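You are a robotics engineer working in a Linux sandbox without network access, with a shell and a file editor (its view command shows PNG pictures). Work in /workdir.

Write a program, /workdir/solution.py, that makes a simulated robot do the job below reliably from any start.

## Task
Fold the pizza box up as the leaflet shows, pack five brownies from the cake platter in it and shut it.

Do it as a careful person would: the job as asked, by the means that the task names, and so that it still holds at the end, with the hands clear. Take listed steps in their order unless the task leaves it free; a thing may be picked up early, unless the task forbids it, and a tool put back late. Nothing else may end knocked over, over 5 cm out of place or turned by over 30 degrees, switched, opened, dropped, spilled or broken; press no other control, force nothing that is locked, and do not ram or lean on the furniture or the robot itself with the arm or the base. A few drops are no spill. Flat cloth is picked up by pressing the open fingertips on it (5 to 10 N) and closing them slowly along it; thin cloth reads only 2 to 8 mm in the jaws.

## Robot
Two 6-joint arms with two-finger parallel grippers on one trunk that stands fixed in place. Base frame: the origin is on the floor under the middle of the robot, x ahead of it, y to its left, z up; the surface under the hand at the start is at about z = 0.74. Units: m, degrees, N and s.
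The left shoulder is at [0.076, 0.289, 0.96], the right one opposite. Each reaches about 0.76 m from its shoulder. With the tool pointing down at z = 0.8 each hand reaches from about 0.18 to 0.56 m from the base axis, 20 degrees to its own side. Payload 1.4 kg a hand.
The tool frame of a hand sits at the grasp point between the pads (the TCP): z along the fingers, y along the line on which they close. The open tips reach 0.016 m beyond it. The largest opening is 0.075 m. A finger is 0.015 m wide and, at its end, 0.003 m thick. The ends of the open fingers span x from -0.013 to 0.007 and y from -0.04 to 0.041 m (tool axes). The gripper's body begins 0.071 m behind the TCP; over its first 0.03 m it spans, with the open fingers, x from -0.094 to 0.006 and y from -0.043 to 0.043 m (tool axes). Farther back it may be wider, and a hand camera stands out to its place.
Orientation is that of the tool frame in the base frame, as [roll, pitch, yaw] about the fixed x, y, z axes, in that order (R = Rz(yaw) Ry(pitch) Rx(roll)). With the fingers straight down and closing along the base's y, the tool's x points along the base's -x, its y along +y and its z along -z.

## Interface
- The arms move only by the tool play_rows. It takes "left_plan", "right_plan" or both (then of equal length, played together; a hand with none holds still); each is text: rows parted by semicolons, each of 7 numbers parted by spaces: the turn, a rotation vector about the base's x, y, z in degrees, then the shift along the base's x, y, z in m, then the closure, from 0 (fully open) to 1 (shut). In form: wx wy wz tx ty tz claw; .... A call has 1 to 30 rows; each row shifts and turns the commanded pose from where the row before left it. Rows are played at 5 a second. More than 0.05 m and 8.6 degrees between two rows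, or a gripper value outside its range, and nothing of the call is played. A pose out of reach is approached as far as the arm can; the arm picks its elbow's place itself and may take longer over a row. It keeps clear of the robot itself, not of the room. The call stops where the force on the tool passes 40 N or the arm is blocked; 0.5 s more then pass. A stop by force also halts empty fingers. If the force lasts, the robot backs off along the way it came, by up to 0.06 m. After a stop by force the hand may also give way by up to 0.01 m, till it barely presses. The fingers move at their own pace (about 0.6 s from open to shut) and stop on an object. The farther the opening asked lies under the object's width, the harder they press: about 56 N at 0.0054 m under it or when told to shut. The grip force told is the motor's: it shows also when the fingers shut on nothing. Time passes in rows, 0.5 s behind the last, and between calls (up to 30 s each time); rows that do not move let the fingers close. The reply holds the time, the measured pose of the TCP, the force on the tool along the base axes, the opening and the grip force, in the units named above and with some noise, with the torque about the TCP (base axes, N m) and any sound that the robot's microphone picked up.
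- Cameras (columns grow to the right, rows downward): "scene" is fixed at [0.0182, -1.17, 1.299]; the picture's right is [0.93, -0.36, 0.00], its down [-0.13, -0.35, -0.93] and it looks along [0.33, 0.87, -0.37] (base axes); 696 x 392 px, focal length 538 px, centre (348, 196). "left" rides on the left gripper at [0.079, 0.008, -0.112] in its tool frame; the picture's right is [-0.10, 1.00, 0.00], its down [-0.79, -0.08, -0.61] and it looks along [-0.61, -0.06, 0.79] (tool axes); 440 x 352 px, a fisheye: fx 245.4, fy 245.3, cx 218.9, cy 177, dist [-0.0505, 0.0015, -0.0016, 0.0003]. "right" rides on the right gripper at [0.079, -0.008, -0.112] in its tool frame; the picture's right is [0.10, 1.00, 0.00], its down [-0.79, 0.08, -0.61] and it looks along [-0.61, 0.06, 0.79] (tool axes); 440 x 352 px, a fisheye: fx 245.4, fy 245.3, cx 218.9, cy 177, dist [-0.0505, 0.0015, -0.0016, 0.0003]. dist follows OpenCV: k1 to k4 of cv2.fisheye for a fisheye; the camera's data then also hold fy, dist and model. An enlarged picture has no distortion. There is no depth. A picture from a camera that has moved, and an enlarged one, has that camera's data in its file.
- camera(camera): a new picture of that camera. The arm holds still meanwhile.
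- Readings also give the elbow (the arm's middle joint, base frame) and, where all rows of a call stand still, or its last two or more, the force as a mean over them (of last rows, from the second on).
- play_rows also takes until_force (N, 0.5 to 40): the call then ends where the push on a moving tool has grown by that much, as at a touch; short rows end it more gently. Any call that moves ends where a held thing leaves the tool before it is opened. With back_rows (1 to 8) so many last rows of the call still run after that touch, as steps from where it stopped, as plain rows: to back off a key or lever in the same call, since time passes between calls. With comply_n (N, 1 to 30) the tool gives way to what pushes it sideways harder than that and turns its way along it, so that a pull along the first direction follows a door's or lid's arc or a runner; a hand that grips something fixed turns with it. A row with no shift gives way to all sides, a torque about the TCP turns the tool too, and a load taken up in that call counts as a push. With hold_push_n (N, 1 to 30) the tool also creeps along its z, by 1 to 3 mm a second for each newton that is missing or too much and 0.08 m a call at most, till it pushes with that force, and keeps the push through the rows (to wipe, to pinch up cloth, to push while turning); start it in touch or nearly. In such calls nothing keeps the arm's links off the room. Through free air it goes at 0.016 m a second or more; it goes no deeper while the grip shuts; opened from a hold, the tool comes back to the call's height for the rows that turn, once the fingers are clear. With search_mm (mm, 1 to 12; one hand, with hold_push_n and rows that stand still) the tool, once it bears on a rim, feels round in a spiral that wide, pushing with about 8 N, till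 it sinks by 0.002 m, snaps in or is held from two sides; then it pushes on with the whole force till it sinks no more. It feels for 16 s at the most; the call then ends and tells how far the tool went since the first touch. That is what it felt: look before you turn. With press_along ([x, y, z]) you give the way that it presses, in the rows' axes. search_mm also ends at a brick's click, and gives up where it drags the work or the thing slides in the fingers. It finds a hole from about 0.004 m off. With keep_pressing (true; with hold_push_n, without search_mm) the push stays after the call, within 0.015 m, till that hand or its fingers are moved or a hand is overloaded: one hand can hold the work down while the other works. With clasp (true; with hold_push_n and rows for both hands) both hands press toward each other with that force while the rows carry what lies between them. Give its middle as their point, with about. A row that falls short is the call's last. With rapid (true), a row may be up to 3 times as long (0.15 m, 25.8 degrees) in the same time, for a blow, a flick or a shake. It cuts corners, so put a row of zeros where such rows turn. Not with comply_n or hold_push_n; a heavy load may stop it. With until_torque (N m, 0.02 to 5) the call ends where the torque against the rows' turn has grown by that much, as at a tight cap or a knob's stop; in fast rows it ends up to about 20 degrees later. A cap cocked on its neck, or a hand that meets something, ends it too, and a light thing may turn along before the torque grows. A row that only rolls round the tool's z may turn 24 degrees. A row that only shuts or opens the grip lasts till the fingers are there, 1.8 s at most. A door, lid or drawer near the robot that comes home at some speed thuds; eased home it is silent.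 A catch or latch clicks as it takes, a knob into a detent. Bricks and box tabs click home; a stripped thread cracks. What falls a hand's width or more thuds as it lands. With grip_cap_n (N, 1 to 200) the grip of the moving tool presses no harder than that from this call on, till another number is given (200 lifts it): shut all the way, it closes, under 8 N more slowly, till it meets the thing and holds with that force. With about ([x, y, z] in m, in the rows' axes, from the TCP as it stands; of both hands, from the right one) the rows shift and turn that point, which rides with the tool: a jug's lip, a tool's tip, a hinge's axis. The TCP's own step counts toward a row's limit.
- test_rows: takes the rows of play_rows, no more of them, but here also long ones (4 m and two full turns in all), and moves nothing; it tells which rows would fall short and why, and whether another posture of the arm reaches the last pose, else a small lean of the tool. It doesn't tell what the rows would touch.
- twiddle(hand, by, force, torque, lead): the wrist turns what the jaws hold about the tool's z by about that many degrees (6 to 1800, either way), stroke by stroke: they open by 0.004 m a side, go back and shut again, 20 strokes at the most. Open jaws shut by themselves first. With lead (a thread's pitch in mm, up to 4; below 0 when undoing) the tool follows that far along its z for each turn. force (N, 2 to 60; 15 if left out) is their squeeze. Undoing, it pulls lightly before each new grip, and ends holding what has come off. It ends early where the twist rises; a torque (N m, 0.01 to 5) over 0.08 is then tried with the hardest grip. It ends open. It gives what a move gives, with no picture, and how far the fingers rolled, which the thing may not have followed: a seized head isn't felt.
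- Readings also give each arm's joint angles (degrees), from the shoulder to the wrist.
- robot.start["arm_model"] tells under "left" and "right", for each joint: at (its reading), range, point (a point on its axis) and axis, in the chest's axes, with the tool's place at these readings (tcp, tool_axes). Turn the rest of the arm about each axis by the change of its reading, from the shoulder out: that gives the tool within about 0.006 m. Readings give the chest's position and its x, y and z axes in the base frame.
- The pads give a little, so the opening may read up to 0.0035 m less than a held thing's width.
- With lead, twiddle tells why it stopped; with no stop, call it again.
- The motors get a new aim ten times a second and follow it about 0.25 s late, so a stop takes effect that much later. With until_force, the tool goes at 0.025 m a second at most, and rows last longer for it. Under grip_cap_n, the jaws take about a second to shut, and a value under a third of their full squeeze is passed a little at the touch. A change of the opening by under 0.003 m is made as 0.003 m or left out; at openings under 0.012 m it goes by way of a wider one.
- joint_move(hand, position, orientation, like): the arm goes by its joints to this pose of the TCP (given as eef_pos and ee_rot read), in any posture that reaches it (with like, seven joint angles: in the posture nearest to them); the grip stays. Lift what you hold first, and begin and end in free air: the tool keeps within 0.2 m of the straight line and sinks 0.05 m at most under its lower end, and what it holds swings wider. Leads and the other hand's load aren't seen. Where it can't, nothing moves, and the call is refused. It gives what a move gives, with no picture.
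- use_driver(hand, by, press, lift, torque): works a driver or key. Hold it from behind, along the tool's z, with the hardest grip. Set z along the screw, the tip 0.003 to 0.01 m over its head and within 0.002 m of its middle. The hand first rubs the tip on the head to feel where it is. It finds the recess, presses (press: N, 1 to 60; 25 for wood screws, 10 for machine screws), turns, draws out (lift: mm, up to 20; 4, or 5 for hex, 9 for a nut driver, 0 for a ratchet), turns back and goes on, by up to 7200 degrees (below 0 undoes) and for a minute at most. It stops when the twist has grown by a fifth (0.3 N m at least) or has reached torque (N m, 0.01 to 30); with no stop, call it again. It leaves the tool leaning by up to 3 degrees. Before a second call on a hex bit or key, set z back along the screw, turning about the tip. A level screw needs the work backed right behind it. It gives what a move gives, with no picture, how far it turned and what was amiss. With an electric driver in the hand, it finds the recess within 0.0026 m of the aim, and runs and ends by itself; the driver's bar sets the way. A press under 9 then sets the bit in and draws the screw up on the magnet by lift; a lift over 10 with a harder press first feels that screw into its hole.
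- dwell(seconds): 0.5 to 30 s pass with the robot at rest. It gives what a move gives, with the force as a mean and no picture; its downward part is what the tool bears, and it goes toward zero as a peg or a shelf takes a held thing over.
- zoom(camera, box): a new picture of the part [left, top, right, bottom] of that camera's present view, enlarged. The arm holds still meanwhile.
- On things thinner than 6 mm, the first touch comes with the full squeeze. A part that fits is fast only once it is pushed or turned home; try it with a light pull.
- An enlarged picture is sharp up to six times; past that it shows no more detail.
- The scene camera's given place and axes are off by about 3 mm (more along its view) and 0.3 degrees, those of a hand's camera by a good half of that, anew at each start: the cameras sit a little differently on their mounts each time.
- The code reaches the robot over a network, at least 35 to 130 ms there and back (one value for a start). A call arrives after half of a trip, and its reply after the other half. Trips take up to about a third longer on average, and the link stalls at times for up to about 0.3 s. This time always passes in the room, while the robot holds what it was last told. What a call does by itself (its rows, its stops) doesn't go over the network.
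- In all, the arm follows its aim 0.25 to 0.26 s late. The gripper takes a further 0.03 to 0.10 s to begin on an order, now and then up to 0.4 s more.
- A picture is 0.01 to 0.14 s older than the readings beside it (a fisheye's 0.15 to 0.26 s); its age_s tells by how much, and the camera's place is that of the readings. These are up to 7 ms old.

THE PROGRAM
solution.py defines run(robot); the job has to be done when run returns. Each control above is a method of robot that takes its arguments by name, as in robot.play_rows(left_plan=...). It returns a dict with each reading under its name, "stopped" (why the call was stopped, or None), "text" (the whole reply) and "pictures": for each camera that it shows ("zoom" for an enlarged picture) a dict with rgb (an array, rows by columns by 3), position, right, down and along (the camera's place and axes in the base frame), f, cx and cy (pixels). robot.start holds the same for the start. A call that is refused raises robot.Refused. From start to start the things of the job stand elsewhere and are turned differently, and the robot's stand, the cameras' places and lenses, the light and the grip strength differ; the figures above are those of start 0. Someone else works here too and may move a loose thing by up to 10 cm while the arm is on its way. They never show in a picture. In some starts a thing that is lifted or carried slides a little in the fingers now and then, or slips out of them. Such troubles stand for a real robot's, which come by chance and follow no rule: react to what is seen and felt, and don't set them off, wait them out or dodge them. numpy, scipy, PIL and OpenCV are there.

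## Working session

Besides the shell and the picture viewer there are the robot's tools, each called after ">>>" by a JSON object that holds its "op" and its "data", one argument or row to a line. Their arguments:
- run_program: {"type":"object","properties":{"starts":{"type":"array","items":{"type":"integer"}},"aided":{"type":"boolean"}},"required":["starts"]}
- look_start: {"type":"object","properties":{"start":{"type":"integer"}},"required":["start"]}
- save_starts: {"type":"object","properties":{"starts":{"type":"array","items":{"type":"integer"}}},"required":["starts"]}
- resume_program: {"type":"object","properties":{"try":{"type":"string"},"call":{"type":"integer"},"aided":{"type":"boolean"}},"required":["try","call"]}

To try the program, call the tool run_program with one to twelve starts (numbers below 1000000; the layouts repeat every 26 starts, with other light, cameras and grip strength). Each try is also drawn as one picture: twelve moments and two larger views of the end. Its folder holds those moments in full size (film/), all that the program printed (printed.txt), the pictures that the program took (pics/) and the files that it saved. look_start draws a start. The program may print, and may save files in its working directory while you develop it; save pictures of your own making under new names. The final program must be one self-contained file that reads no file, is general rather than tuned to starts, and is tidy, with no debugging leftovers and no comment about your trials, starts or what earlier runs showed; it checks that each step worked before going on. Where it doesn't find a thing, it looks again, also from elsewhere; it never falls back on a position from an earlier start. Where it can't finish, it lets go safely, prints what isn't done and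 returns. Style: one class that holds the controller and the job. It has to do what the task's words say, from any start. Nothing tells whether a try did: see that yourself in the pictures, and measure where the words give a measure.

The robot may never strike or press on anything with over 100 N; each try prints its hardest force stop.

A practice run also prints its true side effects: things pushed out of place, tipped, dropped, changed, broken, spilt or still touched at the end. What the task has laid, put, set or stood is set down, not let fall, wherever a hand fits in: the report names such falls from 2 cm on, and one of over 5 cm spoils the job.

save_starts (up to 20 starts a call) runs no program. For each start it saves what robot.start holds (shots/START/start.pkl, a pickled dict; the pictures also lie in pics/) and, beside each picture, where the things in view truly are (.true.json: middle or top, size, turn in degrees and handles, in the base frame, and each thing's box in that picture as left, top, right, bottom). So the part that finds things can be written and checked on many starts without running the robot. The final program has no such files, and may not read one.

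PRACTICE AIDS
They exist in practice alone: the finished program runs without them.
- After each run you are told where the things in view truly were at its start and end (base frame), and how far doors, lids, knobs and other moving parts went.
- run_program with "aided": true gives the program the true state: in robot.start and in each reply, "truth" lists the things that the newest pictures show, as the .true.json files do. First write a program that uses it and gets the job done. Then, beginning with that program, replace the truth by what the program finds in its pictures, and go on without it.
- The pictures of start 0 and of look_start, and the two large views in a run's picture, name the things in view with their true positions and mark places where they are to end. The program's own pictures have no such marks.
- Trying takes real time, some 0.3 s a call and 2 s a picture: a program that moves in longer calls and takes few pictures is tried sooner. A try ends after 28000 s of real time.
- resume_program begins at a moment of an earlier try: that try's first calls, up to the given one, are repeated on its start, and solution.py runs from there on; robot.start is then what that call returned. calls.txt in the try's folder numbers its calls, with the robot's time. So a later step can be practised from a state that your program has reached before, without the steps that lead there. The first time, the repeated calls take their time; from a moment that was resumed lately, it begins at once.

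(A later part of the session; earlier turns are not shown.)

```bash
cd /workdir; cat src/e_two.py; cat /tmp/x1.py
```

```text
    # ------------------------------------------------------------ lifting a panel off the table

    def pinch_way(self, hinge, along, tool, lean=0.0, width=None, press=0, up=0.0, squeeze=0.0):
        """The jaws are astride of a panel that lies nearly flat, with the inner fingertip on the panel's parent."""
        panel, (breadth, span, _) = PANELS[hinge], PINCH[hinge]
        width, inset = width or min(span + 0.012, OPEN), span - breadth * cos(self.angle(hinge))
        spot = panel.hinge + along * np.abs(cross(panel.outward, Z)) - inset * panel.outward + (CARD + up) * Z
        return self.way(spot, turn(cross(panel.outward, Z), lean) @ tool, width - squeeze,
                        TIP - np.sign(tool[:, 1] @ panel.outward) * (width / 2 + 0.001) * Y,
                        -press * (Z + 0.1 * (lean > 3) * panel.outward))

    def pinch_phases(self, hinge, along, tool):
        """Waypoints to come over a flat panel, to press beside its crease, and to come away after leaning over."""
        at, (_, span, lean) = partial(self.pinch_way, hinge, along, tool), PINCH[hinge]
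        return [[at(up=0.085), at(up=0.012)], [at(up=up) for up in (0.008, 0.004, 0)] + [at(press=press) for press in (4, 9, 14)],
                [at(lean, span, 7)], [at(lean, press=3), at(lean, up=0.006), at(17, up=0.03), at(up=0.085)]]

    def pinch(self, choice):
        """Lift a panel's edge: catch it with the outer fingertip, and lean the hand over on the inner one.
        Tells whether the edge stayed in the jaws."""
        hand, (above, down, ease, away), (hinge, _, tool) = choice.hand, choice.phases(), choice.phases.args
        at, rest, (breadth, span, lean) = partial(self.pinch_way, *choice.phases.args), self.angle(hinge), PINCH[hinge]
        press, crease = 22, cross(PANELS[hinge].outward, Z)
        self.settle({hand: above[1:]}, 0.0025)
        self.move({hand: down}, still=1)
        tilt = -2.2 * 0.07 / span - np.degrees(self.in_box(hand, TIP)[1][2, 1]) * np.sign(tool[:, 1] @ PANELS[hinge].outward)
        self.move({hand: [at(tilt / 2, press=14), at(tilt, press=15), at(tilt, press=19), at(tilt, press=press)]})
        for _ in range(4):                                 # tilt on till the outer finger, too, bears on the table
            if self.reading[hand + '_ft_torque'] @ self.box_frame()[1] @ crease < -0.29 * span * self.reading[hand + '_contact_force'][2]:
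                tilt -= 1.1
                self.move({hand: [at(tilt, press=press)]})
        self.move({hand: [at(tilt, span, press, squeeze=0.013 if hinge in SIDES else 0.005)]}, still=2, grip_cap_n=14)
        inset, share = self.width(hand) - breadth * cos(rest), np.linspace(0, 1, 10)[1:]
        height = np.minimum(breadth * sin(rest) + inset * sin(lean * share), 0.8 * breadth)
        widths, squeezes = inset * cos(lean * share) + np.sqrt(breadth ** 2 - height ** 2), 0.008 + 0.012 * share
        self.move({hand: [at(lean * part, width, press, squeeze=squeeze) for part, width, squeeze in zip(share, widths, squeezes)]},
                  step=0.05, grip_cap_n=14)
        held = self.width(hand) > widths[-1] - squeezes[-1] + 0.005
        self.settle({hand: ease + away}, 0.03, grip_cap_n=200)
        self.disturb(0.004, 1.5)
        self.expect(hinge, *((max(rest + 3, 19), 3) if held else (max(rest, 7), 4.9)))
        self.look(hand)
        return held

    # ------------------------------------------------------------ the sides

    @staticmethod
    def side_choices(phases, side, pitches=(0, 12, 25)):
        """Ways to work on a side: with either hand, somewhere along it, the tool leaning toward the hand's own side."""
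        return [Choice(15 * abs(along) + 0.08 * pitch + (yaw == 90 * SIDE[hand]), hand,
                       partial(phases, side, along, turn(X, -SIDE[hand] * pitch) @ attitude(yaw)))
                for hand, along, yaw, pitch in product(HANDS, (0, 0.035, -0.035, 0.07, -0.07), (90, -90), pitches)]

    def side_way(self, side, along, tool, angle, depth, moment=0, press=2):
        """The shut jaws hold a side at an angle, their tips so far from its crease."""
        panel = PANELS[side]
        swing = turn(cross(panel.outward, Z), angle - 90)
        way = self.way(panel.hinge + along * Y + CARD / 2 * Z + depth * swing[:, 2], swing @ tool, 0, force=-press * Z)
        return way._replace(wrench=way.wrench + np.r_[NONE, moment * self.box_frame()[1] @ cross(panel.outward, Z)])

    def grip_phases(self, side, along, tool):
        """Waypoints to come astride of a side whose edge is off the table, and to shut the jaws, which stands it up."""
        panel, rest = PANELS[side], self.angle(side)
        edge, height = SIDE_HEIGHT * cos(rest) + 0.01, np.clip(SIDE_HEIGHT * sin(rest) - 0.019, 0.004, 0.02)
        bear = np.interp(rest, (30, 60), (6, 0))

        def at(share, up=0.0, press=0):
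            width = share * min(edge + 0.02, OPEN)
            return self.way(panel.hinge + along * Y + (0.003 + share * (edge - 0.003)) * panel.outward + (height + up) * Z,
                            turn(cross(Z, panel.outward), 4 * share) @ tool, width,
                            TIP + np.sign(tool[:, 1] @ panel.outward) * width / 2 * Y, -press * Z)

        return [[at(1, 0.09), at(1, 0.04), at(1)], [at(share, press=bear) for share in np.linspace(7 / 8, 0, 8)]
                + [self.side_way(side, along, tool, 90, height + 0.004, press=bear)]]

    def twist_side_phases(self, side, along, tool, depth=0.02):
        """Waypoints to turn a gripped side over till its ears meet the floor, and to stand it up again."""
        at = partial(self.side_way, side, along, tool, depth=depth)
        return [[at(angle, moment=np.interp(angle, (90, 125, 150), (0.1, 0.25, 0.5))) for angle in np.linspace(90, 150, 7)],
                [at(angle) for angle in (130, 110, 90)]]

    def grip_side(self, choice):
        """Take hold of a side and tell whether that worked."""
        hand, (above, shut) = choice.hand, choice.phases()
        self.settle({hand: above[1:2]}, 0.003)
        self.move({hand: above[2:]}, step=0.02, still=1)
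        self.move({hand: shut[:-1]}, grip_cap_n=30)
        self.move({hand: shut[-1:]}, still=2, grip_cap_n=200)
        self.disturb(0.006, 2)
        if self.layers(hand) == 1:
            self.aim[hand] = self.side_way(*choice.phases.args, 90, self.depth(hand))._replace(wrench=shut[-1].wrench)
            self.move({hand: [self.side_way(*choice.phases.args, 90, self.depth(hand))]})
            return True
        self.release(hand)
        self.expect(choice.phases.args[0], self.angle(choice.phases.args[0]) + 10, 12)
        return False

    def depth(self, hand):
        """How far the fingertips are over the crease of the upright side that they grip."""
        return self.in_box(hand, TIP)[0][2] - CARD / 2

    def layers(self, hand):
        """How many layers of card a hand's shut jaws hold."""
        return np.searchsorted([0.001, 0.0036, 0.009], self.width(hand))

    def twist_side(self, side, then):
        """Grip a side, turn it over so far that it springs back upright, and leave the box ready for what comes then."""
        places, effort = self.places()
        grips = [grip for grip in self.side_choices(self.grip_phases, side) if self.plan([grip])[0] > -8] or self.side_choices(self.grip_phases, side)
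        twists = [grip._replace(phases=partial(self.twist_side_phases, *grip.phases.args)) for grip in grips]
        twist = self.plan(twists, places, effort)[1]
        grip = self.arrange([grips[twists.index(twist)]._replace(cost=-8)])
        if self.grip_side(grip):
            depth = self.depth(grip.hand)
            self.take_along(grip.hand, [twist])
            over, back = twist.phases(depth=depth)
            self.move({grip.hand: over}, still=3)
            self.move({grip.hand: back}, still=1)
            self.expect(side, 80, 4)
            if self.layers(grip.hand) == 1:
                self.take_along(grip.hand, then)
            else:
                self.expect(side, 65, 18)
            self.release(grip.hand)
            for ear in EARS:
                if PANELS[ear].parent == side:
                    self.expect(ear, -5, 4)
        self.look(grip.hand)

    def fold_sides(self):
        """The side comes first whose edge is best within reach, and that lets the other one be brought there."""
        sides = SIDES[::1 if self.table_edge < 0.205 else -1]
        pinches = [self.side_choices(self.pinch_phases, side, (0,)) for side in sides]
        for side, choices, then in zip(sides, pinches, (pinches[1], self.wall_choices())):
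            for _ in range(12):
                if self.angle(side) < 16:
                    self.pinch(self.arrange(choices))
                elif self.angle(side) < 71:
                    self.twist_side(side, then)
            if self.angle(side) < 66:
                raise GiveUp('the %s does not stay up' % side)

    # ------------------------------------------------------------ the ears

    def posed(self, name, angles):
        """Rotation and shift that take a panel from the flat blank into the box frame, with some hinges at these angles."""
        folds = self.state[FOLDS].copy()
        folds[[HINGES.index(hinge) for hinge in angles]] = np.radians(list(angles.values()))
        return (part[NAMES.index(name)] for part in fold_blank(folds))

    def behind(self, ear, angle, tool, lever, off, push):
        """The waypoint at which the shut fingers touch the back of an ear, so far from its crease."""
        panel, (rotation, shift) = PANELS[ear], self.posed(ear, {ear: angle})
        tip, back = rotation @ (panel.hinge + lever * panel.outward) + shift, -rotation[:, 2]
        tip[2] = max(tip[2] + np.interp(angle, (-10, 30), (0.008, 0)), 0.02)
        normals, distances = finger_faces(0)
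        edge = (RIM_POINT[RIM_PANEL == NAMES.index(ear)] @ rotation.T + shift - tip) @ tool + TIP
        rates = normals @ (back @ tool)
        crossings = (edge @ normals.T - distances) / np.where(np.abs(rates) < 1e-6, 1e-6, rates)
        enter, leave = np.where(rates > -1e-6, crossings, -1).max(1), np.where(rates > -1e-6, 1, crossings).min(1)
        clear = max([np.abs(back @ tool) @ vec(0.008, 0.003, 0), *leave[leave > enter]])
        return self.way(tip + (clear + CARD / 2 + off) * back, tool, 0, force=-push * back)

    def ear_phases(self, ear, pitch):
        """Waypoints to come down behind an ear, to push it right over, and to let it spring back."""
        start, sense, end = self.angle(ear), np.sign(PANELS[ear].hinge[:2]).prod(), EAR_PUSH[ear.split()[1]]

        def at(angle, off=0.0, push=0.0):
            yaw = np.interp(angle, (-25, 5, 30, 150), (0, -25, -25, 5) if 'near' in ear else (0, 0, 0, 25))
            lever = min(np.interp(angle, (70, 130), (0.054, 0.049)), np.interp(angle - start, (-4, 0, 25), (0.026, 0.042, 0.054)))
            return self.behind(ear, angle, turn(Y, -pitch) @ attitude(sense * yaw), lever, off, push)

        down = at(start - np.clip(2 * self.doubt(ear), 4, 20), 0.009)
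        return [[lifted(down, 0.08), lifted(down, 0.04), down],
                [at(angle, push=np.interp(angle - start, (0, 30, 190), (0.3, 0.9, 1.9))) for angle in np.linspace(start, end, end // 12)],
                [at(0.85 * end, 0.003), at(0.7 * end, 0.006), at(0.58 * end, 0.009), lifted(at(0.58 * end, 0.009), 0.08)]]

    def fold_ear(self, ear):
        """Push an ear in with one hand, while the other holds the box down."""
        hand = 'left' if 'front' in ear else 'right'
        if hand in self.bracing:
            self.let_go()
        choices = [Choice(0.15 * pitch, hand, partial(self.ear_phases, ear, pitch), True) for pitch in (0, 12, 24)]
        above, over, back = self.arrange(choices).phases()
        self.settle({hand: above[1:2]}, 0.004)
        self.move({hand: above[2:] + over}, step=0.025, still=2)
        self.settle({hand: back}, 0.03)
        self.disturb(0.003, 1)
        self.expect(PANELS[ear].parent, self.angle(PANELS[ear].parent) + 2, 4.5)
        self.expect(ear, EAR_PUSH[ear.split()[1]] / 2, 22)
        self.look(hand)

    def fold_ears(self):
        for ear in EARS * 3:
            if self.angle(ear) < 0.4 * EAR_PUSH[ear.split()[1]]:
                self.fold_ear(ear)
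        if min(map(self.angle, EARS)) < 45:
            raise GiveUp('an ear does not stay folded in')

    def inspect(self, guesses):
        """Look at the whole box from above, and measure the hinges that have a guess (angle, spread) anew."""
        self.let_go()
        self.glide('left', self.way(vec(0, 0.13, 0.15), attitude(-80), OPEN))
        for hinge, guess in guesses.items():
            self.expect(hinge, *guess)
        self.look('left')
        for hinge in guesses:
            if self.doubt(hinge) > 5:
                self.expect(hinge, self.angle(hinge), 4.5)
class Exp(Dev):
    def flat_way(s, side, angle, off=0.0, push=0.0, lever=0.042, along=0.05):
        panel = PANELS[side]; swing = turn(cross(panel.outward, Z), angle); back = -swing[:, 2]
        tool = attitude(roll=-12)
        clear = abs(back[0]) * (0.008 if back[0] > 0 else 0.014)
        return s.way(panel.hinge + along * Y + CARD / 2 * Z + lever * (swing @ panel.outward) + (CARD / 2 + clear + off) * back, tool, 0, force=-push * back)
def steps(j):
    at = partial(j.flat_way, 'far side')
    j.glide('left', lifted(at(70, 0.012), 0.04)); j.look('left'); j.brace('right')
    j.settle({'left': [lifted(at(70, 0.012), 0.03), at(70, 0.012)]}, 0.004)
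    for top, f, hold in ((130, 6, 0), (130, 6, 20), (140, 8, 0), (140, 8, 20), (150, 12, 0)):
        j.move({'left': [at(a, push=np.interp(a, (76, 100, top), (1, 4, f))) for a in np.linspace(76, top, 8)]}, step=0.012, still=2)
        if hold: j.robot.dwell(seconds=hold); j.move({'left': [j.aim['left']]})
        j.move({'left': [at(120, push=2), at(100, 0.002), at(85, 0.004), at(70, 0.012)]}, step=0.008, still=2)
        j.say('REST', top, hold, j.robot.ang['far side'])
def run(robot): main(robot, steps, '068', cls=Exp)
```

```bash
cd /workdir; cat src/c_move.py src/d_job.py
```

```text
    def snap(self, hand):
        """A picture from a hand's camera, without its colour cast: the gripper's body, at the bottom, is grey."""
        picture = self.robot.camera(camera=hand)['pictures'][hand]
        grey = picture['rgb'][300:, 170:280].mean((0, 1))
        gain = self.gain.setdefault(hand, grey.mean() / grey)
        return {**picture, 'rgb': np.clip(picture['rgb'] * gain, 0, 255).astype(np.uint8)}

    def balance(self, hand, picture):
        """Set the colours of a hand's camera so that the flat blank has the usual colour of card."""
        view = self.from_above(hand, picture, CARD, self.state[BOX][:2] - (0.09, 0.25), (36, 70), 0.005)
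        _, warmth, light = colour_planes(view)
        card = view[(warmth > 0.17) & (light > 2 * DARK)]
        if len(card) > 300:
            self.gain[hand] *= CARD_COLOUR / np.median(card, 0)

    def overhead(self, hand, x, y, height, yaw, pitch):
        """Take a hand to a view of the table; y and yaw are given as for the left hand."""
        self.glide(hand, Way(vec(x, y * SIDE[hand], TABLE + height), attitude(yaw * SIDE[hand], pitch), OPEN, np.zeros(6)))

    def look(self, hand):
        """Find the box from where the hand is, or else from farther off."""
        for view in (None, (0.28, 0.1, 0.22, 0, -6), (0.3, 0.25, 0.23, -40, -3), (0.3, 0, 0.2, -20, 0), (0.4, 0.2, 0.2, -70, 0)):
            if view:
                self.let_go()
                self.overhead(hand, *view)
            picture = self.snap(hand)
            if self.observe(hand, picture):
                return picture
        raise GiveUp('the box is not to be seen')

    # ------------------------------------------------------------ what the arms can reach

    def way(self, point, tool, width, tip=TIP, force=NONE, at=None):
        """A waypoint, given in the box frame: the tool's point tip is there, and pushes with force (or at does)."""
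        origin, axes = self.box_frame()
        tool = axes @ tool
        arm, force = np.broadcast_arrays(tool @ (tip if at is None else at), force @ axes.T)
        return Way(origin + point @ axes.T - tool @ tip, tool, width, np.concatenate([force, cross(arm, force)], -1))

    def carried(self, way, place):
        """The waypoint as it would be if the box stood at this place (x, y, yaw)."""
        swing = spin((place[..., 2:] - self.state[BOX][2]) * Z)
        return Way(place * [1, 1, 0] + TABLE * Z + apply(swing, way.tcp - self.box_frame()[0]), swing @ way.tool, way.width,
                   np.concatenate([apply(swing, way.wrench[..., :3]), apply(swing, way.wrench[..., 3:])], -1))

    def motor_angles(self, hand, way):
        """The joints' readings at a waypoint, how far the command must lie beyond them, and the reach to spare."""
        errors = self.state[ARM[hand]]
        q, spare = inverse(self.root[hand] + errors[12:15], way.tcp, way.tool)
        jacobian, weight = forward(self.root[hand], q)[2:4]
        give = apply(undo(jacobian), way.wrench) / STIFFNESS
        strain = np.linalg.norm(apply(jacobian[..., :3, :], give), axis=-1)
        give = give * (MOST_STRAIN / np.maximum(strain, MOST_STRAIN))[..., None]
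        return q - errors[:6] - errors[6:12] * weight + FLEX * give, give, np.minimum(spare - 0.004, 0.4 * (0.125 - strain))

    def margin(self, hand, way):
        """How far a waypoint is within the arm's limits, in degrees of its joints or in mm."""
        q, give, spare = self.motor_angles(hand, way)
        tcp, tool, *_, forearm = forward(self.root[hand], q + give)
        hull = tcp[..., None, :] + HULL @ undo(tool)
        ledge = (outside(hull, *LEDGE) - LEDGE_GAP - 0.012 * (np.abs(hull[..., 1]) > 0.22)).min(-1)
        ledge = np.minimum(ledge, outside(hull - self.root[hand], *COLUMN).min(-1) - LEDGE_GAP)
        for points, gap in ((hull, 0.046), (forearm, 0.09)):
            ledge = np.minimum(ledge, np.linalg.norm(points[..., :2] - POLE, axis=-1).min(-1) - gap)
        joints = [np.minimum(a - JOINT_RANGE[:, 0], JOINT_RANGE[:, 1] - a).min(-1) for a in (q, q + give)]
        elbow = np.minimum(q, q + give)[..., 2] - ELBOW_BEND - np.radians(8)
        return np.minimum(1000 * np.minimum(spare, ledge - self.shy[hand]), np.degrees(np.min([elbow, *joints], 0)))

    def leeway(self, way, points):
        """The gap in mm between a hand at a waypoint and points that are given in the box frame."""
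        origin, axes = self.box_frame()
        local = (origin + np.r_[points, [-Z]] @ axes.T - way.tcp[..., None, :]) @ way.tool
        body = np.minimum(outside(local, vec(-0.044, 0, -0.13), vec(0.05, 0.06, 0.07)),
                          outside(local, vec(0.05, 0, -0.125), vec(0.05, 0.02, 0.025)))
        local[..., 1] = np.abs(np.abs(local[..., 1]) - np.asarray(way.width)[..., None] / 2)
        normals, distances = finger_faces(0)
        return 1000 * np.minimum((local @ normals.T - distances).max(-1), body).min(-1)

    # ------------------------------------------------------------ moving the arms

    def rebase(self, hand, width, stopped=False):
        """Take the arm's present pose as the start of its next move. After a stop the robot does so, too."""
        q = inverse(self.root[hand], *self.read_pose(hand))[0]
        lag = 0 * q if stopped else inverse(self.root[hand], *self.command[hand])[0] - q
        self.lag[hand] = np.clip(lag, -2.5 * FRICTION_LAG, 2.5 * FRICTION_LAG)
        self.joints[hand], self.command[hand] = q, forward(self.root[hand], q + self.lag[hand])[:2]
        self.aim[hand] = Way(*self.true_pose(hand), width, np.zeros(6))

    def row_count(self, hand, way, step, by_joints):
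        ends = sum(self.motor_angles(hand, stack([self.aim[hand], way]))[:2])
        tcp, tool = forward(self.root[hand], ends)[:2]
        swing = np.abs(ends[1] - ends[0]).max() / 0.23 if by_joints else np.linalg.norm(rotvec_of(tool[1] @ tool[0].T)) / 0.115
        return int(max(np.linalg.norm(tcp[1] - tcp[0]) / step, abs(way.width - self.aim[hand].width) / step, swing)) + 1

    def row(self, hand, way, share, by_joints):
        """The row that goes on to this share of the leg to a waypoint. It allows for the joints' give and friction."""
        start = self.aim[hand]
        tcp, width, wrench = (start[k] + share * (way[k] - start[k]) for k in (0, 2, 3))
        if by_joints:
            first, last = sum(self.motor_angles(hand, stack([start, way]))[:2])
            q, give = first + (last - first) * (1 - np.cos(np.pi * share) + 2 * share) / 4, 0
        else:
            tool = spin(share * rotvec_of(way.tool @ start.tool.T)) @ start.tool
            q, give, _ = self.motor_angles(hand, Way(tcp, tool, width, wrench))
        lag, change = self.lag[hand], q - self.joints[hand]
        most = np.maximum(FRICTION_LAG, np.abs(lag) - 0.2 * np.abs(change))
        self.lag[hand] = np.clip(lag + 6 * change, -np.where(lag < 0, most, FRICTION_LAG), np.where(lag > 0, most, FRICTION_LAG))
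        (from_tcp, from_tool), (tcp, tool) = self.command[hand], forward(self.root[hand], q + give + self.lag[hand])[:2]
        self.joints[hand], self.command[hand] = q, (tcp, tool)
        return np.r_[np.degrees(rotvec_of(tool @ from_tool.T)), tcp - from_tcp, np.clip(1 - width / OPEN, 0, 1)]

    def move(self, plans, step=0.035, still=0, by_joints=False, **options):
        """Play each hand's waypoints, in step with the other's. Tells whether they were played to their end."""
        rows, legs = [], []
        last = max(map(len, plans.values())) - 1
        for leg in range(last + 1):
            ends = {hand: ways[min(leg, len(ways) - 1)] for hand, ways in plans.items()}
            count = max(self.row_count(hand, end, step, by_joints) for hand, end in ends.items())
            easing = [count - 0.25] * bool(still and leg == last)
            for share in np.r_[1:count, easing, count] / count:
                row = np.array([self.row(hand, end, share, by_joints) for hand, end in ends.items()])
                size = max(np.linalg.norm(row[:, :3], axis=1).max() / 8.5, np.linalg.norm(row[:, 3:6], axis=1).max() / 0.049)
                parts = int(size / (3 if by_joints else 1)) + 1
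                rows += [row / ([parts] * 6 + [1])] * parts
                legs += [leg] * parts
            self.aim.update(ends)
        rows = np.array(rows + [rows[-1] * ([0] * 6 + [1])] * still)
        if still:                                          # the fingers answer sooner than the arm
            rows[1:, :, 6] = rows[:-1, :, 6].copy()
        for first in range(0, len(rows), 30):
            texts = {hand + '_plan': ';'.join(' '.join('%.5f' % value for value in row) for row in rows[first:first + 30, number])
                     for number, hand in enumerate(plans)}
            self.reading = self.robot.play_rows(**texts, **options, **({'rapid': True} if by_joints else {}))
            self.clicks += self.reading['text'].count('click')
            stopped, short = self.reading['stopped'], re.search(r'out of reach[^(]*\(row (\d+)', self.reading['text'])
            if stopped:
                self.recover(plans)
                slipped = re.search(r'row (\d+).*held thing left', stopped)
                leg = legs[min(first + int(slipped.group(1)), len(legs)) - 1] if slipped else None
                return bool(slipped) and self.move({hand: ways[min(leg, len(ways) - 1):] for hand, ways in plans.items()},
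                                                   step, still, by_joints, **options)
            if short:
                for number, hand in enumerate(plans):
                    self.take_back(hand, rows[first + int(short.group(1)) - 1:, number])
                return False
        return True

    def take_back(self, hand, rows):
        """Strike from the record of a hand's command the rows that were not played: all but a part of the first."""
        told = re.search(hand + r' hand out of reach(.*?)short by ([\d.]+) m and ([\d.]+) deg', self.reading['text'])
        lacking = np.hypot(float(told.group(2)), 0.002 * float(told.group(3))) if told else 0
        rows[0] *= lacking / max(np.linalg.norm(rows[0, :6] * np.repeat([0.002, 1], 3)), lacking, 1e-6)
        self.shy[hand] += 0.001 * bool(told and 'meet the robot' in told.group(1))
        (tcp, tool), held = self.command[hand], self.aim[hand]
        for row in rows[::-1]:
            tcp, tool = tcp - row[3:6], spin(-np.radians(row[:3])) @ tool
        self.rebase(hand, held.width)
        self.command[hand], self.aim[hand] = (tcp, tool), self.aim[hand]._replace(wrench=held.wrench)

    def recover(self, moved):
        """After a stop, go on from where the arms are, and press on the box again."""
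        for hand in HANDS:
            held = self.aim[hand]
            self.rebase(hand, held.width, stopped=True)
            if hand in self.bracing and hand not in moved:
                self.move({hand: [held._replace(tcp=self.aim[hand].tcp)]})

    def settle(self, plans, tolerance=0.002, **options):
        """Move through free air, and correct the last pose till it is met. Tells whether it nearly is."""
        for _ in range(3):
            if self.move(plans, still=1, **options):
                for hand, ways in plans.items():
                    self.rebase(hand, ways[-1].width)
            miss = max(np.linalg.norm(self.aim[hand].tcp - ways[-1].tcp) for hand, ways in plans.items())
            if miss < tolerance:
                break
            plans, options = {hand: ways[-1:] for hand, ways in plans.items()}, {}
        return miss < max(tolerance, 0.005)

    def glide(self, hand, way, tolerance=0.02):
        """Travel to a waypoint in free air, over the top of the box. The other hand is parked first, if it is idle."""
        if OTHER[hand] not in self.bracing:
            self.park(OTHER[hand])
        return self.settle({hand: self.over_the_box(hand, way)}, tolerance, step=0.06, by_joints=True)

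    def over_the_box(self, hand, way):
        height = TABLE + max(0.045 + self.rim()[:, 2].max(), 0.075)
        return [lifted(end, max(height - end.tcp[2], 0)) for end in (self.aim[hand], way) if end.tcp[2] < height - 0.01] + [way]

    def park(self, hand):
        spot = Way(vec(0.3, 0.45 * SIDE[hand], TABLE + 0.24), attitude(), OPEN, np.zeros(6))
        if np.linalg.norm(self.aim[hand].tcp - spot.tcp) > 0.03:
            self.settle({hand: self.over_the_box(hand, spot)}, 0.03, step=0.06, by_joints=True)

    # ------------------------------------------------------------ laying the box ready for a step

    def survey(self):
        """Find the blank and the platter, and calibrate both arms on the blank from several sides."""
        first = self.search('right', self.snap('right'))
        self.reset(BOX, first, vec(0.03, 0.03, 0.1))
        for hand in HANDS:
            self.park(OTHER[hand])
            middle = SIDE[hand] * (self.state[BOX][1] - 0.09)
            for x, y, *pose in ((0.28, 0.05, 0.22, 0, -6), (0.33, 0.17, 0.16, -80, 0), (0.36, 0.05, 0.1, 35, 5)):
                self.overhead(hand, x, np.clip(middle + y, 0.03, 0.35), *pose)
                if hand not in self.sighted:
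                    self.balance(hand, self.snap(hand))
                picture = self.look(hand)
                self.learn_fingertips(hand, picture)
                self.note_brownies(hand, picture)
        if len(self.loose) < 3:
            self.seek_brownies()
        if not self.loose:
            raise GiveUp('no brownies are to be seen')
        self.platter_edge = np.median([brownie[0] for brownie in self.loose]) - 0.036
        self.table_edge = self.platter_edge - WORK_DEPTH

    def rim(self):
        """Points on the edges of all panels, in the box frame."""
        turns, shifts = fold_blank(self.state[FOLDS])
        return apply(turns[RIM_PANEL], RIM_POINT) + shifts[RIM_PANEL]

    def obstacles(self):
        return self.rim()[self.rim()[:, 2] > 0.008][::2]

    def room(self, places):
        """How many mm the box would have to spare at these places, toward the platter and the table's edge."""
        rim, (x, _, yaw) = self.rim()[::2], places.T
        far = (np.outer(np.cos(yaw), rim[:, 0]) - np.outer(np.sin(yaw), rim[:, 1]) - 0.008 * (rim[:, 2] > 0.012)).max(1)
        return 1000 * np.minimum(self.platter_edge - far - x + 0.004, x + np.minimum(0.1 * np.sin(yaw), 0) - self.table_edge - 0.035)

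    def over_table(self, way):
        """How many mm the fingers keep off the platter and, where they are down on the table, off its edge."""
        x, _, z = np.moveaxis(way.tcp + TIP[2] * way.tool[..., 2] - TABLE * Z, -1, 0)
        half = (np.asarray(way.width) / 2 + 0.005) * np.abs(way.tool[..., 0, 1])
        return 1000 * np.minimum(self.platter_edge - x - half + 0.5 * np.maximum(z - 0.03, 0), x - half - self.table_edge + (z > 0.008))

    def reach(self, hand, ways, places):
        """The least margin of a hand's waypoints, were the box at each of the places."""
        there = self.carried(stack(ways), places[:, None])
        return np.minimum(self.margin(hand, there), self.over_table(there)).min(1)

    def bench(self):
        """The place of the box (x, y, yaw) where both arms reach all of it."""
        return vec(min(0.376, self.platter_edge - 0.134), 0, 0)

    def places(self, turning=True):
        """Where the box is and where else it might stand, with the effort of getting it there."""
        here = self.state[BOX]
        places = np.array([here, *product(self.bench()[0] + np.arange(-0.096, 0.15, 0.012), np.arange(-0.1, 0.21, 0.05),
                                          np.radians(range(-21, 22, 7)) if turning else here[2:])])
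        places = places[(self.room(places) > 0) | np.all(places == here, 1)]
        effort = np.abs(places - here) @ [15, 10, 2] + np.any(places != here, 1) + 0.2 * np.maximum(12 - self.room(places), 0)
        return places, effort + np.abs(places - self.bench()) @ [70, 45, 25]

    def plan(self, choices, places=None, effort=0):
        """The best of the choices, where the box is or else at one of the places: its score, itself and the place."""
        places, best = self.state[None, BOX].copy() if places is None else places, (-np.inf,)
        for choice in sorted(choices, key=lambda choice: choice.cost):
            if 12 - choice.cost - np.min(effort) > best[0]:
                phases = choice.phases()
                margin = self.reach(choice.hand, phases[0][:1] + [way for phase in phases for way in phase[::-5]], places)
                if choice.braced:
                    margin = np.minimum(margin, self.reach(OTHER[choice.hand], [self.brace_way(OTHER[choice.hand])], places))
                scores = np.minimum(np.minimum(margin, 12), 3 * margin) - choice.cost - effort
                best = max(best, (scores.max(), choice, places[scores.argmax()]), key=lambda entry: entry[0])
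        return best

    def arrange(self, choices):
        """Pick one of the choices, move the box to where that is in reach, and bring the hands to their posts."""
        if not choices[0].braced:
            self.let_go()
        for attempt in range(5):
            score, choice, place = self.plan(choices)
            if score < -4 - 3 * attempt or self.room(place[None])[0] < -6 - 15 * attempt:
                self.let_go()
                self.make_way(choices)
                continue
            self.glide(choice.hand, choice.phases()[0][0])
            self.look(choice.hand)
            if np.linalg.norm((self.state[BOX] - place) * [1, 1, 0.2]) > 0.025:
                self.let_go()
            elif not choice.braced or self.bracing or self.brace(OTHER[choice.hand]):
                return choice
        raise GiveUp('the box cannot be brought to where it can be worked on')

    def make_way(self, choices):
        """Move the box to where one of the choices is in reach: by a side that is up, or else with a finger on it."""
        handles = [side for side in SIDES if self.angle(side) > 40]
        target = self.plan(choices, *self.places(bool(handles)))[2]
        movers = ([choice for side in handles for choice in self.side_choices(self.grip_phases, side)] if handles else
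                  [Choice(0.1 * pitch + 20 * np.hypot(*spot), hand, partial(self.drag_phases, vec(*spot, CARD), turn(X, -SIDE[hand] * pitch) @ attitude(pitch=pitch)))
                   for hand, spot, pitch in product(HANDS, product((0, -0.05, 0.05), (0, -0.06, 0.06)), (0, 12, 24))])
        mover = self.plan([choice._replace(cost=choice.cost + self.strain(choice.hand, choice.phases()[1][-1], target[None])[0])
                           for choice in movers])[1]
        self.glide(mover.hand, mover.phases()[0][0])
        self.look(mover.hand)
        if not handles:
            self.drag(mover, target)
        elif self.grip_side(mover):
            self.take_along(mover.hand, choices)
            self.release(mover.hand)
        self.look(mover.hand)

    def strain(self, hand, way, places):
        """A cost for the places that a hand can barely follow the box to."""
        return 2 * np.maximum(6 - self.reach(hand, [way], places), 0)

    def take_along(self, hand, choices):
        """Slide the box that a hand grips to the best place for one of the choices, and tell which that is."""
        places, effort = self.places()
        _, choice, place = self.plan(choices, places, effort + self.strain(hand, self.aim[hand], places))
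        if np.any(place != self.state[BOX]):
            path = np.linspace(self.state[BOX], place, 4)[1:]
            self.move({hand: [self.carried(self.aim[hand], stop) for stop in path]}, step=0.02, still=1)
            self.state[BOX] = place
            self.disturb(0.004, 2)
        return choice

    def release(self, hand):
        """Open the jaws a little and lift them off the standing panel that they grip."""
        way = self.aim[hand]._replace(width=0.03, wrench=np.zeros(6))
        self.settle({hand: [way, way._replace(tcp=way.tcp - 0.04 * way.tool[:, 2]), lifted(way, 0.085)]}, 0.03)
        self.disturb(0.002, 1)

    def drag_phases(self, spot, tool):
        """Waypoints to come over a spot of the box's floor, and to press on it with the shut fingers."""
        at = partial(self.way, tool=tool, width=0)
        return [[at(spot + up * Z) for up in (0.1, 0.02)],
                [at(spot + up * Z) for up in (0.012, 0.006, 0)] + [at(spot, force=-press * Z) for press in (3, 6, 10)]]

    def drag(self, choice, place):
        """Slide the flat blank to a place with a finger on it."""
        hand, (above, down) = choice.hand, choice.phases()
        self.settle({hand: above}, 0.01)
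        self.move({hand: down})
        start, shift = self.true_pose(hand, loaded=True)[0], np.r_[(place - self.state[BOX])[:2], 0]
        pull = 5.5 * shift / (np.linalg.norm(shift) + 0.002) - 10 * Z
        pulling = down[-1]._replace(wrench=np.r_[pull, cross(down[-1].tool @ TIP, pull)])
        self.move({hand: [pulling, pulling._replace(tcp=pulling.tcp + 1.08 * shift)]}, step=0.014, still=2)
        end = pulling._replace(tcp=self.true_pose(hand, loaded=True)[0], wrench=0.5 * down[-1].wrench)
        self.settle({hand: [end, lifted(end, 0.006), lifted(end, 0.11)._replace(width=OPEN)]}, 0.03)
        self.state[BOX][:2] += (end.tcp - start)[:2]
        self.disturb(0.008, 4)

    def brace_way(self, hand):
        return self.way(vec(-0.015, 0.078 * SIDE[hand], CARD), attitude(roll=-18 * SIDE[hand]), 0, force=-20 * Z)

    def brace(self, hand):
        """Hold the box's floor down with a hand's shut fingers. Tells whether they got there."""
        way = self.brace_way(hand)
        if self.settle({hand: self.over_the_box(hand, lifted(way, 0.02))}, 0.008, step=0.06, by_joints=True):
            self.move({hand: [lifted(way, height) for height in (0.012, 0.006, 0)]
                       + [way._replace(wrench=share * way.wrench) for share in (0.15, 0.35, 0.65, 1)]})
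            self.bracing.add(hand)
            self.disturb(0.002, 0.5)
            if self.reading[hand + '_contact_force'][2] < 10:
                self.let_go()
            self.observe(OTHER[hand], self.snap(OTHER[hand]))
        return hand in self.bracing

    def let_go(self):
        """Lift the hand that holds the box down, if one does."""
        for hand in self.bracing:
            way = self.aim[hand]._replace(tcp=self.true_pose(hand, loaded=True)[0])
            self.settle({hand: [self.aim[hand]._replace(wrench=0.4 * way.wrench), lifted(way, 0.006), lifted(way, 0.1)]}, 0.03)
            self.disturb(0.002, 0.5)
        self.bracing.clear()
```

```bash
cd /workdir; cat src/f_wall.py; cat dev/wrap.py; cat dev/mk.sh; cat /tmp/e5.py; sed -n 60,91p src/i_shut.py
```

```text
    # ------------------------------------------------------------ the front wall

    def wall_way(self, y, z, lean, width, push=0, lift=0, finger=-1, x=-8):
        """The tip of the inner (-1) or outer (1) finger is at y, z across the front wall. Lengths are in mm."""
        return self.way(vec(x, y, z) / 1000, turn(X, -lean) @ attitude(), width / 1000,
                        TIP + finger * width / 2000 * Y, vec(0, -push, lift))

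    def wall_choices(self):
        return [Choice(0, 'left', lambda: self.pinch_phases('inner wall', -0.022, attitude()) + self.roll_phases(), True)]

    def lift_inner_wall(self):
        """Pinch the inner wall till its edge stays off the table, so that a finger can get under it."""
        for _ in range(6):
            if self.pinch(self.arrange([Choice(0, 'left', partial(self.pinch_phases, 'inner wall', -0.022, attitude()))])):
                return

    def top_way(self, rise, bend, width=0, up=0, load=0):
        """The front wall rises at an angle, and the jaws are astride of it, their tips just past the crease that they bend."""
        tool, crease = turn(X, rise + bend - 90) @ attitude(), vec(-0.008, 0.1015 + 0.051 * cos(rise), CARD / 2 + 0.051 * sin(rise))
        way = self.way(crease + (0.007 - up) * tool[:, 2], tool, width, force=12 * load * vec(0, sin(rise), -cos(rise)))
        return way._replace(wrench=way.wrench + np.r_[NONE, 0.5 * load * self.box_frame()[1][:, 0]])

    def top_phases(self):
        """Waypoints to come astride of the raised wall, to grip it, to bend its top, and to come off it."""
        at = self.top_way
        return [[at(42, 38, 0.06, 0.03), at(42, 30, 0.05, 0.005)], [at(42, 15, 0.02), at(42, 5)],
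                [at(42 - 34 * share, 95 * share, load=min(3 * share, 1)) for share in np.linspace(0, 1, 7)[1:]],
                [at(25, 75, 0.02, 0.01), at(35, 65, 0.04, 0.03)]]

    def crease_wall(self):
        """Bend all three creases of the front wall. Tells whether the wall was found where it should be."""
        self.settle({'left': self.arrange([Choice(0, 'left', self.roll_phases, True)]).phases()[0]}, 0.002)
        self.stroke(HOOK, still=0)                         # get under the inner wall and bend it
        self.stroke(DUCK, 0.025, 0)
        self.stroke(RAISE)                                 # get under the front wall and stand it up
        self.stroke(AROUND, 0.025, 0)
        astride, shut, bend, away = self.top_phases()
        self.move({'left': astride}, step=0.02)
        self.move({'left': shut}, step=0.012, still=3, grip_cap_n=200)
        found = self.width('left') > 0.001
        self.move({'left': bend}, step=0.012, still=2)     # the squeeze keeps the inner wall's crease straight
        self.move({'left': away}, step=0.02)
        self.stroke(BEHIND, 0.025, 0)
        return found

    def heel_way(self, z, width, press=0, pitch=-27, x=-62):
        """The jaws are astride of the rolled wall, so slanted that the heel of the gripper's body is over its top."""
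        return self.way(vec(x, 98, z) / 1000, attitude(pitch=pitch), width / 1000, force=-press * Z, at=HEEL)

    def roll_phases(self):
        return [[self.wall_way(*step) for step in steps] for steps in (COME, HOOK, DUCK, RAISE, AROUND, OVER, PRESS, HOLD, EASE, FOLD, DESCEND)
                ] + self.top_phases() + [[self.heel_way(16, 0, 27)], [self.heel_way(100, 27, pitch=0)]]

    def inner_tip(self):
        """Where the left hand's inner fingertip is in the box frame, in mm."""
        return 1000 * self.in_box('left', TIP - self.width('left') / 2 * Y)[0]

    def stroke(self, steps, step=0.012, still=1, **options):
        self.move({'left': [self.wall_way(*values) for values in steps]}, step, still, **options)

    def roll(self):
        """Roll the front wall over the ears. Tells whether its two layers have met."""
        self.stroke(OVER, 0.008)                           # lay the inner wall on the ears
        for _ in range(4):
            self.stroke(PRESS, 0.008)                      # pressed down, the ears stand the sides upright
            if self.inner_tip()[2] > 40:
                self.stroke(HOLD)                          # the outer finger pins them there with the front wall
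                self.stroke(EASE)                          # relieved, the ears spring back against it
                self.stroke(FOLD)
            if self.inner_tip()[2] < 40:
                break
        self.stroke(DESCEND, 0.008)
        self.move({'left': [self.wall_way(80, 22, 2, 22, -1, -6), self.wall_way(92, 22, 2, 12, -2, -8)._replace(width=0)]},
                  step=0.008, still=4, grip_cap_n=20)
        if 0.012 < self.width('left') < 0.022:
            self.move({'left': [self.aim['left']]}, still=4, grip_cap_n=35)
        return self.width('left') < 0.016

    def lock(self):
        """With the jaws round the rolled wall, press its top down till the tabs click into their slots."""
        heel = self.heel_way
        self.move({'left': [heel(22, 13, pitch=0, x=-8), heel(30, 13, pitch=-14), heel(30, 13), heel(18, 13)]}, step=0.012, still=1)
        self.move({'left': [heel(18, 0)]}, still=4, grip_cap_n=12)
        for press in (22, 27, 32):
            if self.clicks < 2:
                self.move({'left': [heel(16, 0, press)]}, step=0.012, still=5)
        self.move({'left': [heel(16, 16, 29)] * (self.clicks >= 2) or [heel(20, 16)]}, step=0.012, still=5, grip_cap_n=200)
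        self.move({'left': [heel(26, 27), heel(40, 27, pitch=-14)]}, step=0.02)

    def holds_wall(self):
        return 0.0065 < self.width('left') < 0.0102

    def fold_front_wall(self):
        self.clicks = 0
        for attempt in range(5):
            self.lift_inner_wall(7 + 5 * attempt)
            if self.roll():
                self.lock()
            self.settle({'left': [self.aim['left']._replace(width=0.027, wrench=np.zeros(6)), self.heel_way(100, 27, pitch=0, x=-30)]},
                        0.03, grip_cap_n=200)
            self.disturb(0.003, 1)
            if self.clicks >= 2:
                for hinge in SIDES + EARS[2:] + WALL:
                    self.expect(hinge, 89.5, 2)
                return
            self.inspect(dict(zip(WALL, ((45, 14), (40, 10), (30, 22)))))
        raise GiveUp('the front wall does not lock')


# ---------------------------------------------------------------- DEV
import os, sys, pickle, glob, traceback
np.set_printoptions(precision=1, suppress=True, linewidth=220)
START = int(re.findall(r'start(\d+)', os.getcwd())[-1]) if 'start' in os.getcwd() else -1
START_DRY = '/dry' in os.getcwd()
def short(n): return {'front wall':'FW','wall top':'WT','inner wall':'IW','back wall':'BW','lid':'L','flap':'FL'}.get(n) or n[0]+''.join(w[0] for w in n.split()[1:]).upper()
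def own(n): return n[10:].replace('left', 'far').replace('right', 'near').replace('lid wing', 'wing').replace('lid flap', 'flap')
def pad(j):
    n = TILT + 1 - len(j.state); j.state = np.pad(j.state, (0, n)); j.spread = np.pad(j.spread, (0, n))
class Spy:
    def __init__(s, robot):
        s.r, s.start, s.n, s.Refused = robot, robot.start, 0, robot.Refused
        s.ang, s.seen, s.box, s.br, s.t, s.tilt = {}, {}, None, [], 0, 0; s.trace = [(0, 'start', {}, {a: b for a, b in robot.start.items() if a not in ('pictures', 'truth')})]; s.take(robot.start)
    def take(s, r):
        s.t = r.get('time_s', s.t); T = r.get('truth') or []
        s.seen = {own(t['name']): t['now'] for t in T if 'now' in t}; s.ang.update(s.seen)
        for t in T:
            if t['name'] == 'pizza box': s.box = vec(*t['centre'][:2], (t['yaw'] + 360) % 360 - 180); s.tilt = t['tilt']
        b = [t for t in T if t['name'] == 'brownie']
        if b: s.br = b
    def __getattr__(s, name):
        def f(**k):
            r = getattr(s.r, name)(**k); s.n += 1; s.take(r); s.last = r; s.trace.append((s.n, name, k, {a: b for a, b in r.items() if a not in ('pictures', 'truth')})); return r
        return f
class Dev(PizzaBoxJob):
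    SAVE = None
    def __init__(s, robot, resume=None):
        s.out = open('log.txt', 'w', buffering=1); s.snaps = {}; s.pics = []; s.told = {}
        super().__init__(Spy(robot))
        if resume:
            S = pickle.load(open(glob.glob('/workdir/runs/%s_start%d' % (resume, START))[0] + '/snaps.pkl', 'rb'))
            t = min(S, key=lambda t: abs(t - robot.start['time_s'])); d = pickle.loads(S[t]); s.robot.n = d.pop('n'); s.robot.ang = {**d.pop('ang'), **s.robot.ang}
            d['aim'] = {h: Way(*w) for h, w in d['aim'].items()}; d['bracing'] = set(d['bracing']); s.__dict__.update(d); pad(s); s.gain.update({h: g.mean() / g for h, g in s.__dict__.pop('grey', {}).items()}); s.snaps[t] = S[t]; s.say('resumed at call', s.robot.n, 't', t, robot.start['time_s'])
    def say(s, *a): print(*a, file=s.out)
    def keep(s):
        d = {k: v for k, v in s.__dict__.items() if k not in ('robot', 'out', 'snaps', 'pics', 'told', 'hold', 'out_dir')}
        d['aim'] = {h: tuple(w) for h, w in s.aim.items()}
        d['reading'] = {k: v for k, v in s.reading.items() if k != 'pictures'}
        s.snaps[s.robot.t] = pickle.dumps({**d, 'n': s.robot.n, 'ang': dict(s.robot.ang)})
    def where(s):
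        fr = [f for f in traceback.extract_stack() if f.name not in ('move', 'where', 'observe', 'head', 'settle', 'glide', 'look', 'plan', '<module>', 'run', 'main')]
        return '%s:%d' % (fr[-1].name[:9], fr[-1].lineno) if fr else ''
    def head(s):
        R = s.robot; ch = {n: v for n, v in R.seen.items() if abs(v - s.told.get(n, 0)) >= 1}; s.told.update(ch)
        b = '' if R.box is None else ' B%.0f,%.0f,%.1f%s' % (R.box[0] * 1e3, R.box[1] * 1e3, R.box[2], ' tilt%s' % R.tilt if R.tilt else '')
        if b == s.told.get('b'): b = ''
        else: s.told['b'] = b
        return '#%d t%.0f %s%s %s' % (R.n, R.t, s.where(), b, ' '.join('%s=%.0f' % (short(n), v) for n, v in ch.items()))
    def move(s, plans, *a, **k):
        ok = super().move(plans, *a, **k); o = ''
        if START_DRY:
            for h, w in plans.items():
                m = s.margin(h, stack(w))
                if m.min() < 2: o += ' MARG%s%.0f@%d/%d' % (h[0], m.min(), m.argmin(), len(m))
            g = s.between(s.occupied('left', s.aim['left'], True), s.occupied('right', s.aim['right'], True))
            if g < 5: o += ' GAP%.0f' % g
        for h in plans:
            p, T = s.in_box(h, TIP + (s.FINGERTIP(h) if hasattr(s, 'FINGERTIP') else 0)); F = np.array(s.reading[h + '_contact_force']) @ s.box_frame()[1]
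            o += ' |%s %.0f,%.0f,%.0f w%.1f g%.0f F%.0f,%.0f,%.0f' % (h[0], *p * 1e3, s.width(h) * 1e3, s.reading[h + '_gripper_force'], *F)
        x = [l for l in s.reading['text'].split('\n') if 'out of reach' in l or 'ound' in l[:8] or 'hear' in l or 'lick' in l]
        s.say(s.head() + o, (s.reading['stopped'] or '')[-110:], *[l[-150:] for l in x]); s.keep()
        return ok
    def rebase(s, *a, **k):
        super().rebase(*a, **k)
        if len(s.aim) == 2: s.keep()
    def observe(s, hand, picture):
        s.pics.append(dict(n=s.robot.n, hand=hand, pic=picture, state=s.state.copy(), spread=s.spread.copy(), reading={k: v for k, v in s.reading.items() if k not in ('pictures', 'truth')}, aim=dict(s.aim), sighted=set(s.sighted), ang=dict(s.robot.ang), box=s.robot.box))
        ok = super().observe(hand, picture); R = s.robot; e = s.state[BOX]
        A = ' '.join('%s~%.0f(%.0f)±%.0f' % (short(n), s.angle(n), R.ang.get(n, 0), s.doubt(n)) for n in HINGES if max(abs(s.angle(n)), abs(R.ang.get(n, 0))) > 1.5)
        s.say(s.head(), 'SEE', hand[0], 'ok' if ok else 'FAIL', '%.2f %d %s' % (s.match[0], s.match[1], 'anew' * s.match[2]), 'est %.0f,%.0f,%.1f' % (e[0] * 1e3, e[1] * 1e3, np.degrees(e[2])), A); s.keep()
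        return ok
    def plan(s, choices, places=None, *a):
        import time; t = time.process_time(); sc, c, p = r = super().plan(choices, places, *a); A = getattr(c.phases, 'args', ())[:4]
        eul = lambda T: Rotation.from_matrix(T @ np.diag([-1., 1, -1])).as_euler('zxy', degrees=True).round()
        if len(choices) > 1 or places is not None or s.where().startswith('arrange'): s.say('PLAN', s.where(), 's%.0f %s %s' % (sc, (p * [1e3, 1e3, 57.3]).round() if places is not None else '-', c.hand[0]), *[eul(x) if np.ndim(x) == 2 else x for x in A], 'cpu%.1f' % (time.process_time() - t))
        if sc < 0 and places is None and s.where().startswith('arrange'):
            for c2 in choices[:3]: s.say('   WHY', s.why(c2.hand, stack([w for ph in c2.phases() for w in ph])))
        return r
    def why(s, hand, way):
        q, give, spare = s.motor_angles(hand, way); tcp, tool, *_, balls = forward(s.root[hand], q + give); hull = tcp[..., None, :] + HULL @ undo(tool)
        P = dict(ledge=1e3 * (outside(hull, *LEDGE) - LEDGE_GAP - 0.012 * (np.abs(hull[..., 1]) > 0.22)).min(-1), col=1e3 * (outside(hull - s.root[hand], *COLUMN).min(-1) - LEDGE_GAP), spare=1e3 * spare, table=s.over_table(way), all=s.margin(hand, way))
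        for k, v in enumerate(np.degrees(np.minimum(q + give - JOINT_RANGE[:, 0], JOINT_RANGE[:, 1] - q - give)).T): P['j%d' % (k + 1)] = v
        return ' '.join('%s%.0f@%d' % (k + '=', v.min(), v.argmin()) for k, v in P.items() if v.min() < 8)
    def settle(s, plans, tolerance=0.002, **k):
        ok = super().settle(plans, tolerance, **k)
        if not ok: s.say('MISS', *['%s %.0f' % (h[0], 1e3 * np.linalg.norm(s.aim[h].tcp - w[-1].tcp)) for h, w in plans.items()])
        return ok
    def go(s, last=99):
        s.stage = getattr(s, 'stage', 0)
        for name, step in s.steps()[s.stage:last]:
            step(); s.stage += 1; s.mark('stage%d' % s.stage)
            if s.stage == 1: s.say('EDGES table %.3f platter %.3f loose' % (s.table_edge, s.platter_edge), np.array(s.loose) * [1e3, 1e3, 1, 10])
            pickle.dump(s.snaps, open('snaps.pkl', 'wb'))
    def mark(s, tag):
        R = s.robot; m = 'MARK %s #%d t%.0f ' % (tag, R.n, R.t) + ' '.join('%s=%.0f' % (short(n), v) for n, v in R.ang.items() if abs(v) > 1.5); s.say(m); START >= 0 and print(m if tag in ('stop', 'end') else ' '.join(m.split()[1:4]), end='; '); s.keep()
def main(robot, steps, resume=None, cls=None, retire=False):
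    j = (cls or Dev)(robot, resume)
    try: steps(j)
    except GiveUp as e: print('GIVEUP', e); j.say('GIVEUP', e)
    except Exception: print(traceback.format_exc()[-700:]); j.say(traceback.format_exc())
    if retire:
        try: j.mark('stop'); j.retire()
        except Exception: print(traceback.format_exc()[-700:]); j.say(traceback.format_exc())
    j.mark('end'); pickle.dump(j.robot.trace, open('trace.pkl', 'wb')); pickle.dump(j.snaps, open('snaps.pkl', 'wb')); pickle.dump([{**p, 'aim': {h: tuple(w) for h, w in p['aim'].items()}} for p in j.pics], open('pics.pkl', 'wb'))
#!/bin/bash
cd /workdir; cat src/[a-y]_*.py dev/wrap.py $1 > solution.py; cp solution.py /tmp/job.py; python3 -m py_compile solution.py && rm -rf __pycache__
class Exp(Dev):
    def FINGERTIP(s, h): return -s.width(h) / 2 * Y * (h == 'left' and s.stage == 4)
    def roll(s):
        s.rolls = getattr(s, 'rolls', 0) + 1
        if s.rolls > 2: raise GiveUp('two rolls failed')
        r = super().roll(); s.mark('roll'); return r
def run(robot): main(robot, lambda j: j.go(5), cls=Exp)

    # ------------------------------------------------------------ the whole job

    def retire(self):
        """Let go of the box and take both hands out of the way."""
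        self.move({'right': [self.aim['right']._replace(width=OPEN, wrench=np.zeros(6))]} if self.holding else
                  {hand: [self.aim[hand]] for hand in HANDS}, still=1, grip_cap_n=200)
        if self.holding:
            self.settle({'right': [lifted(self.aim['right'], 0.05)]}, 0.03)
            self.park('right')
            self.reset(TILT, 0, 0)
            self.leave_box()
        self.let_go()
        for hand in HANDS:
            self.park(hand)

    def steps(self):
        return [('find the blank and the brownies', self.survey), ('fold the sides up', self.fold_sides),
                ('lift the edge of the inner wall', self.lift_inner_wall), ('fold the ears in', self.fold_ears),
                ('roll the front wall over the ears', self.fold_front_wall),
                ('crease the back wall, the wings and the flap', self.fold_lid), ('pack five brownies', self.pack),
                ('shut the lid', self.shut)]

    def run(self):
        steps = self.steps()
        try:
            while steps:
                steps[0][1]()
                del steps[0]
        except (GiveUp, self.robot.Refused) as trouble:
            print('Stopped: %s. Not done: %s.' % (trouble, '; '.join(name for name, _ in steps)))
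        self.retire()
```

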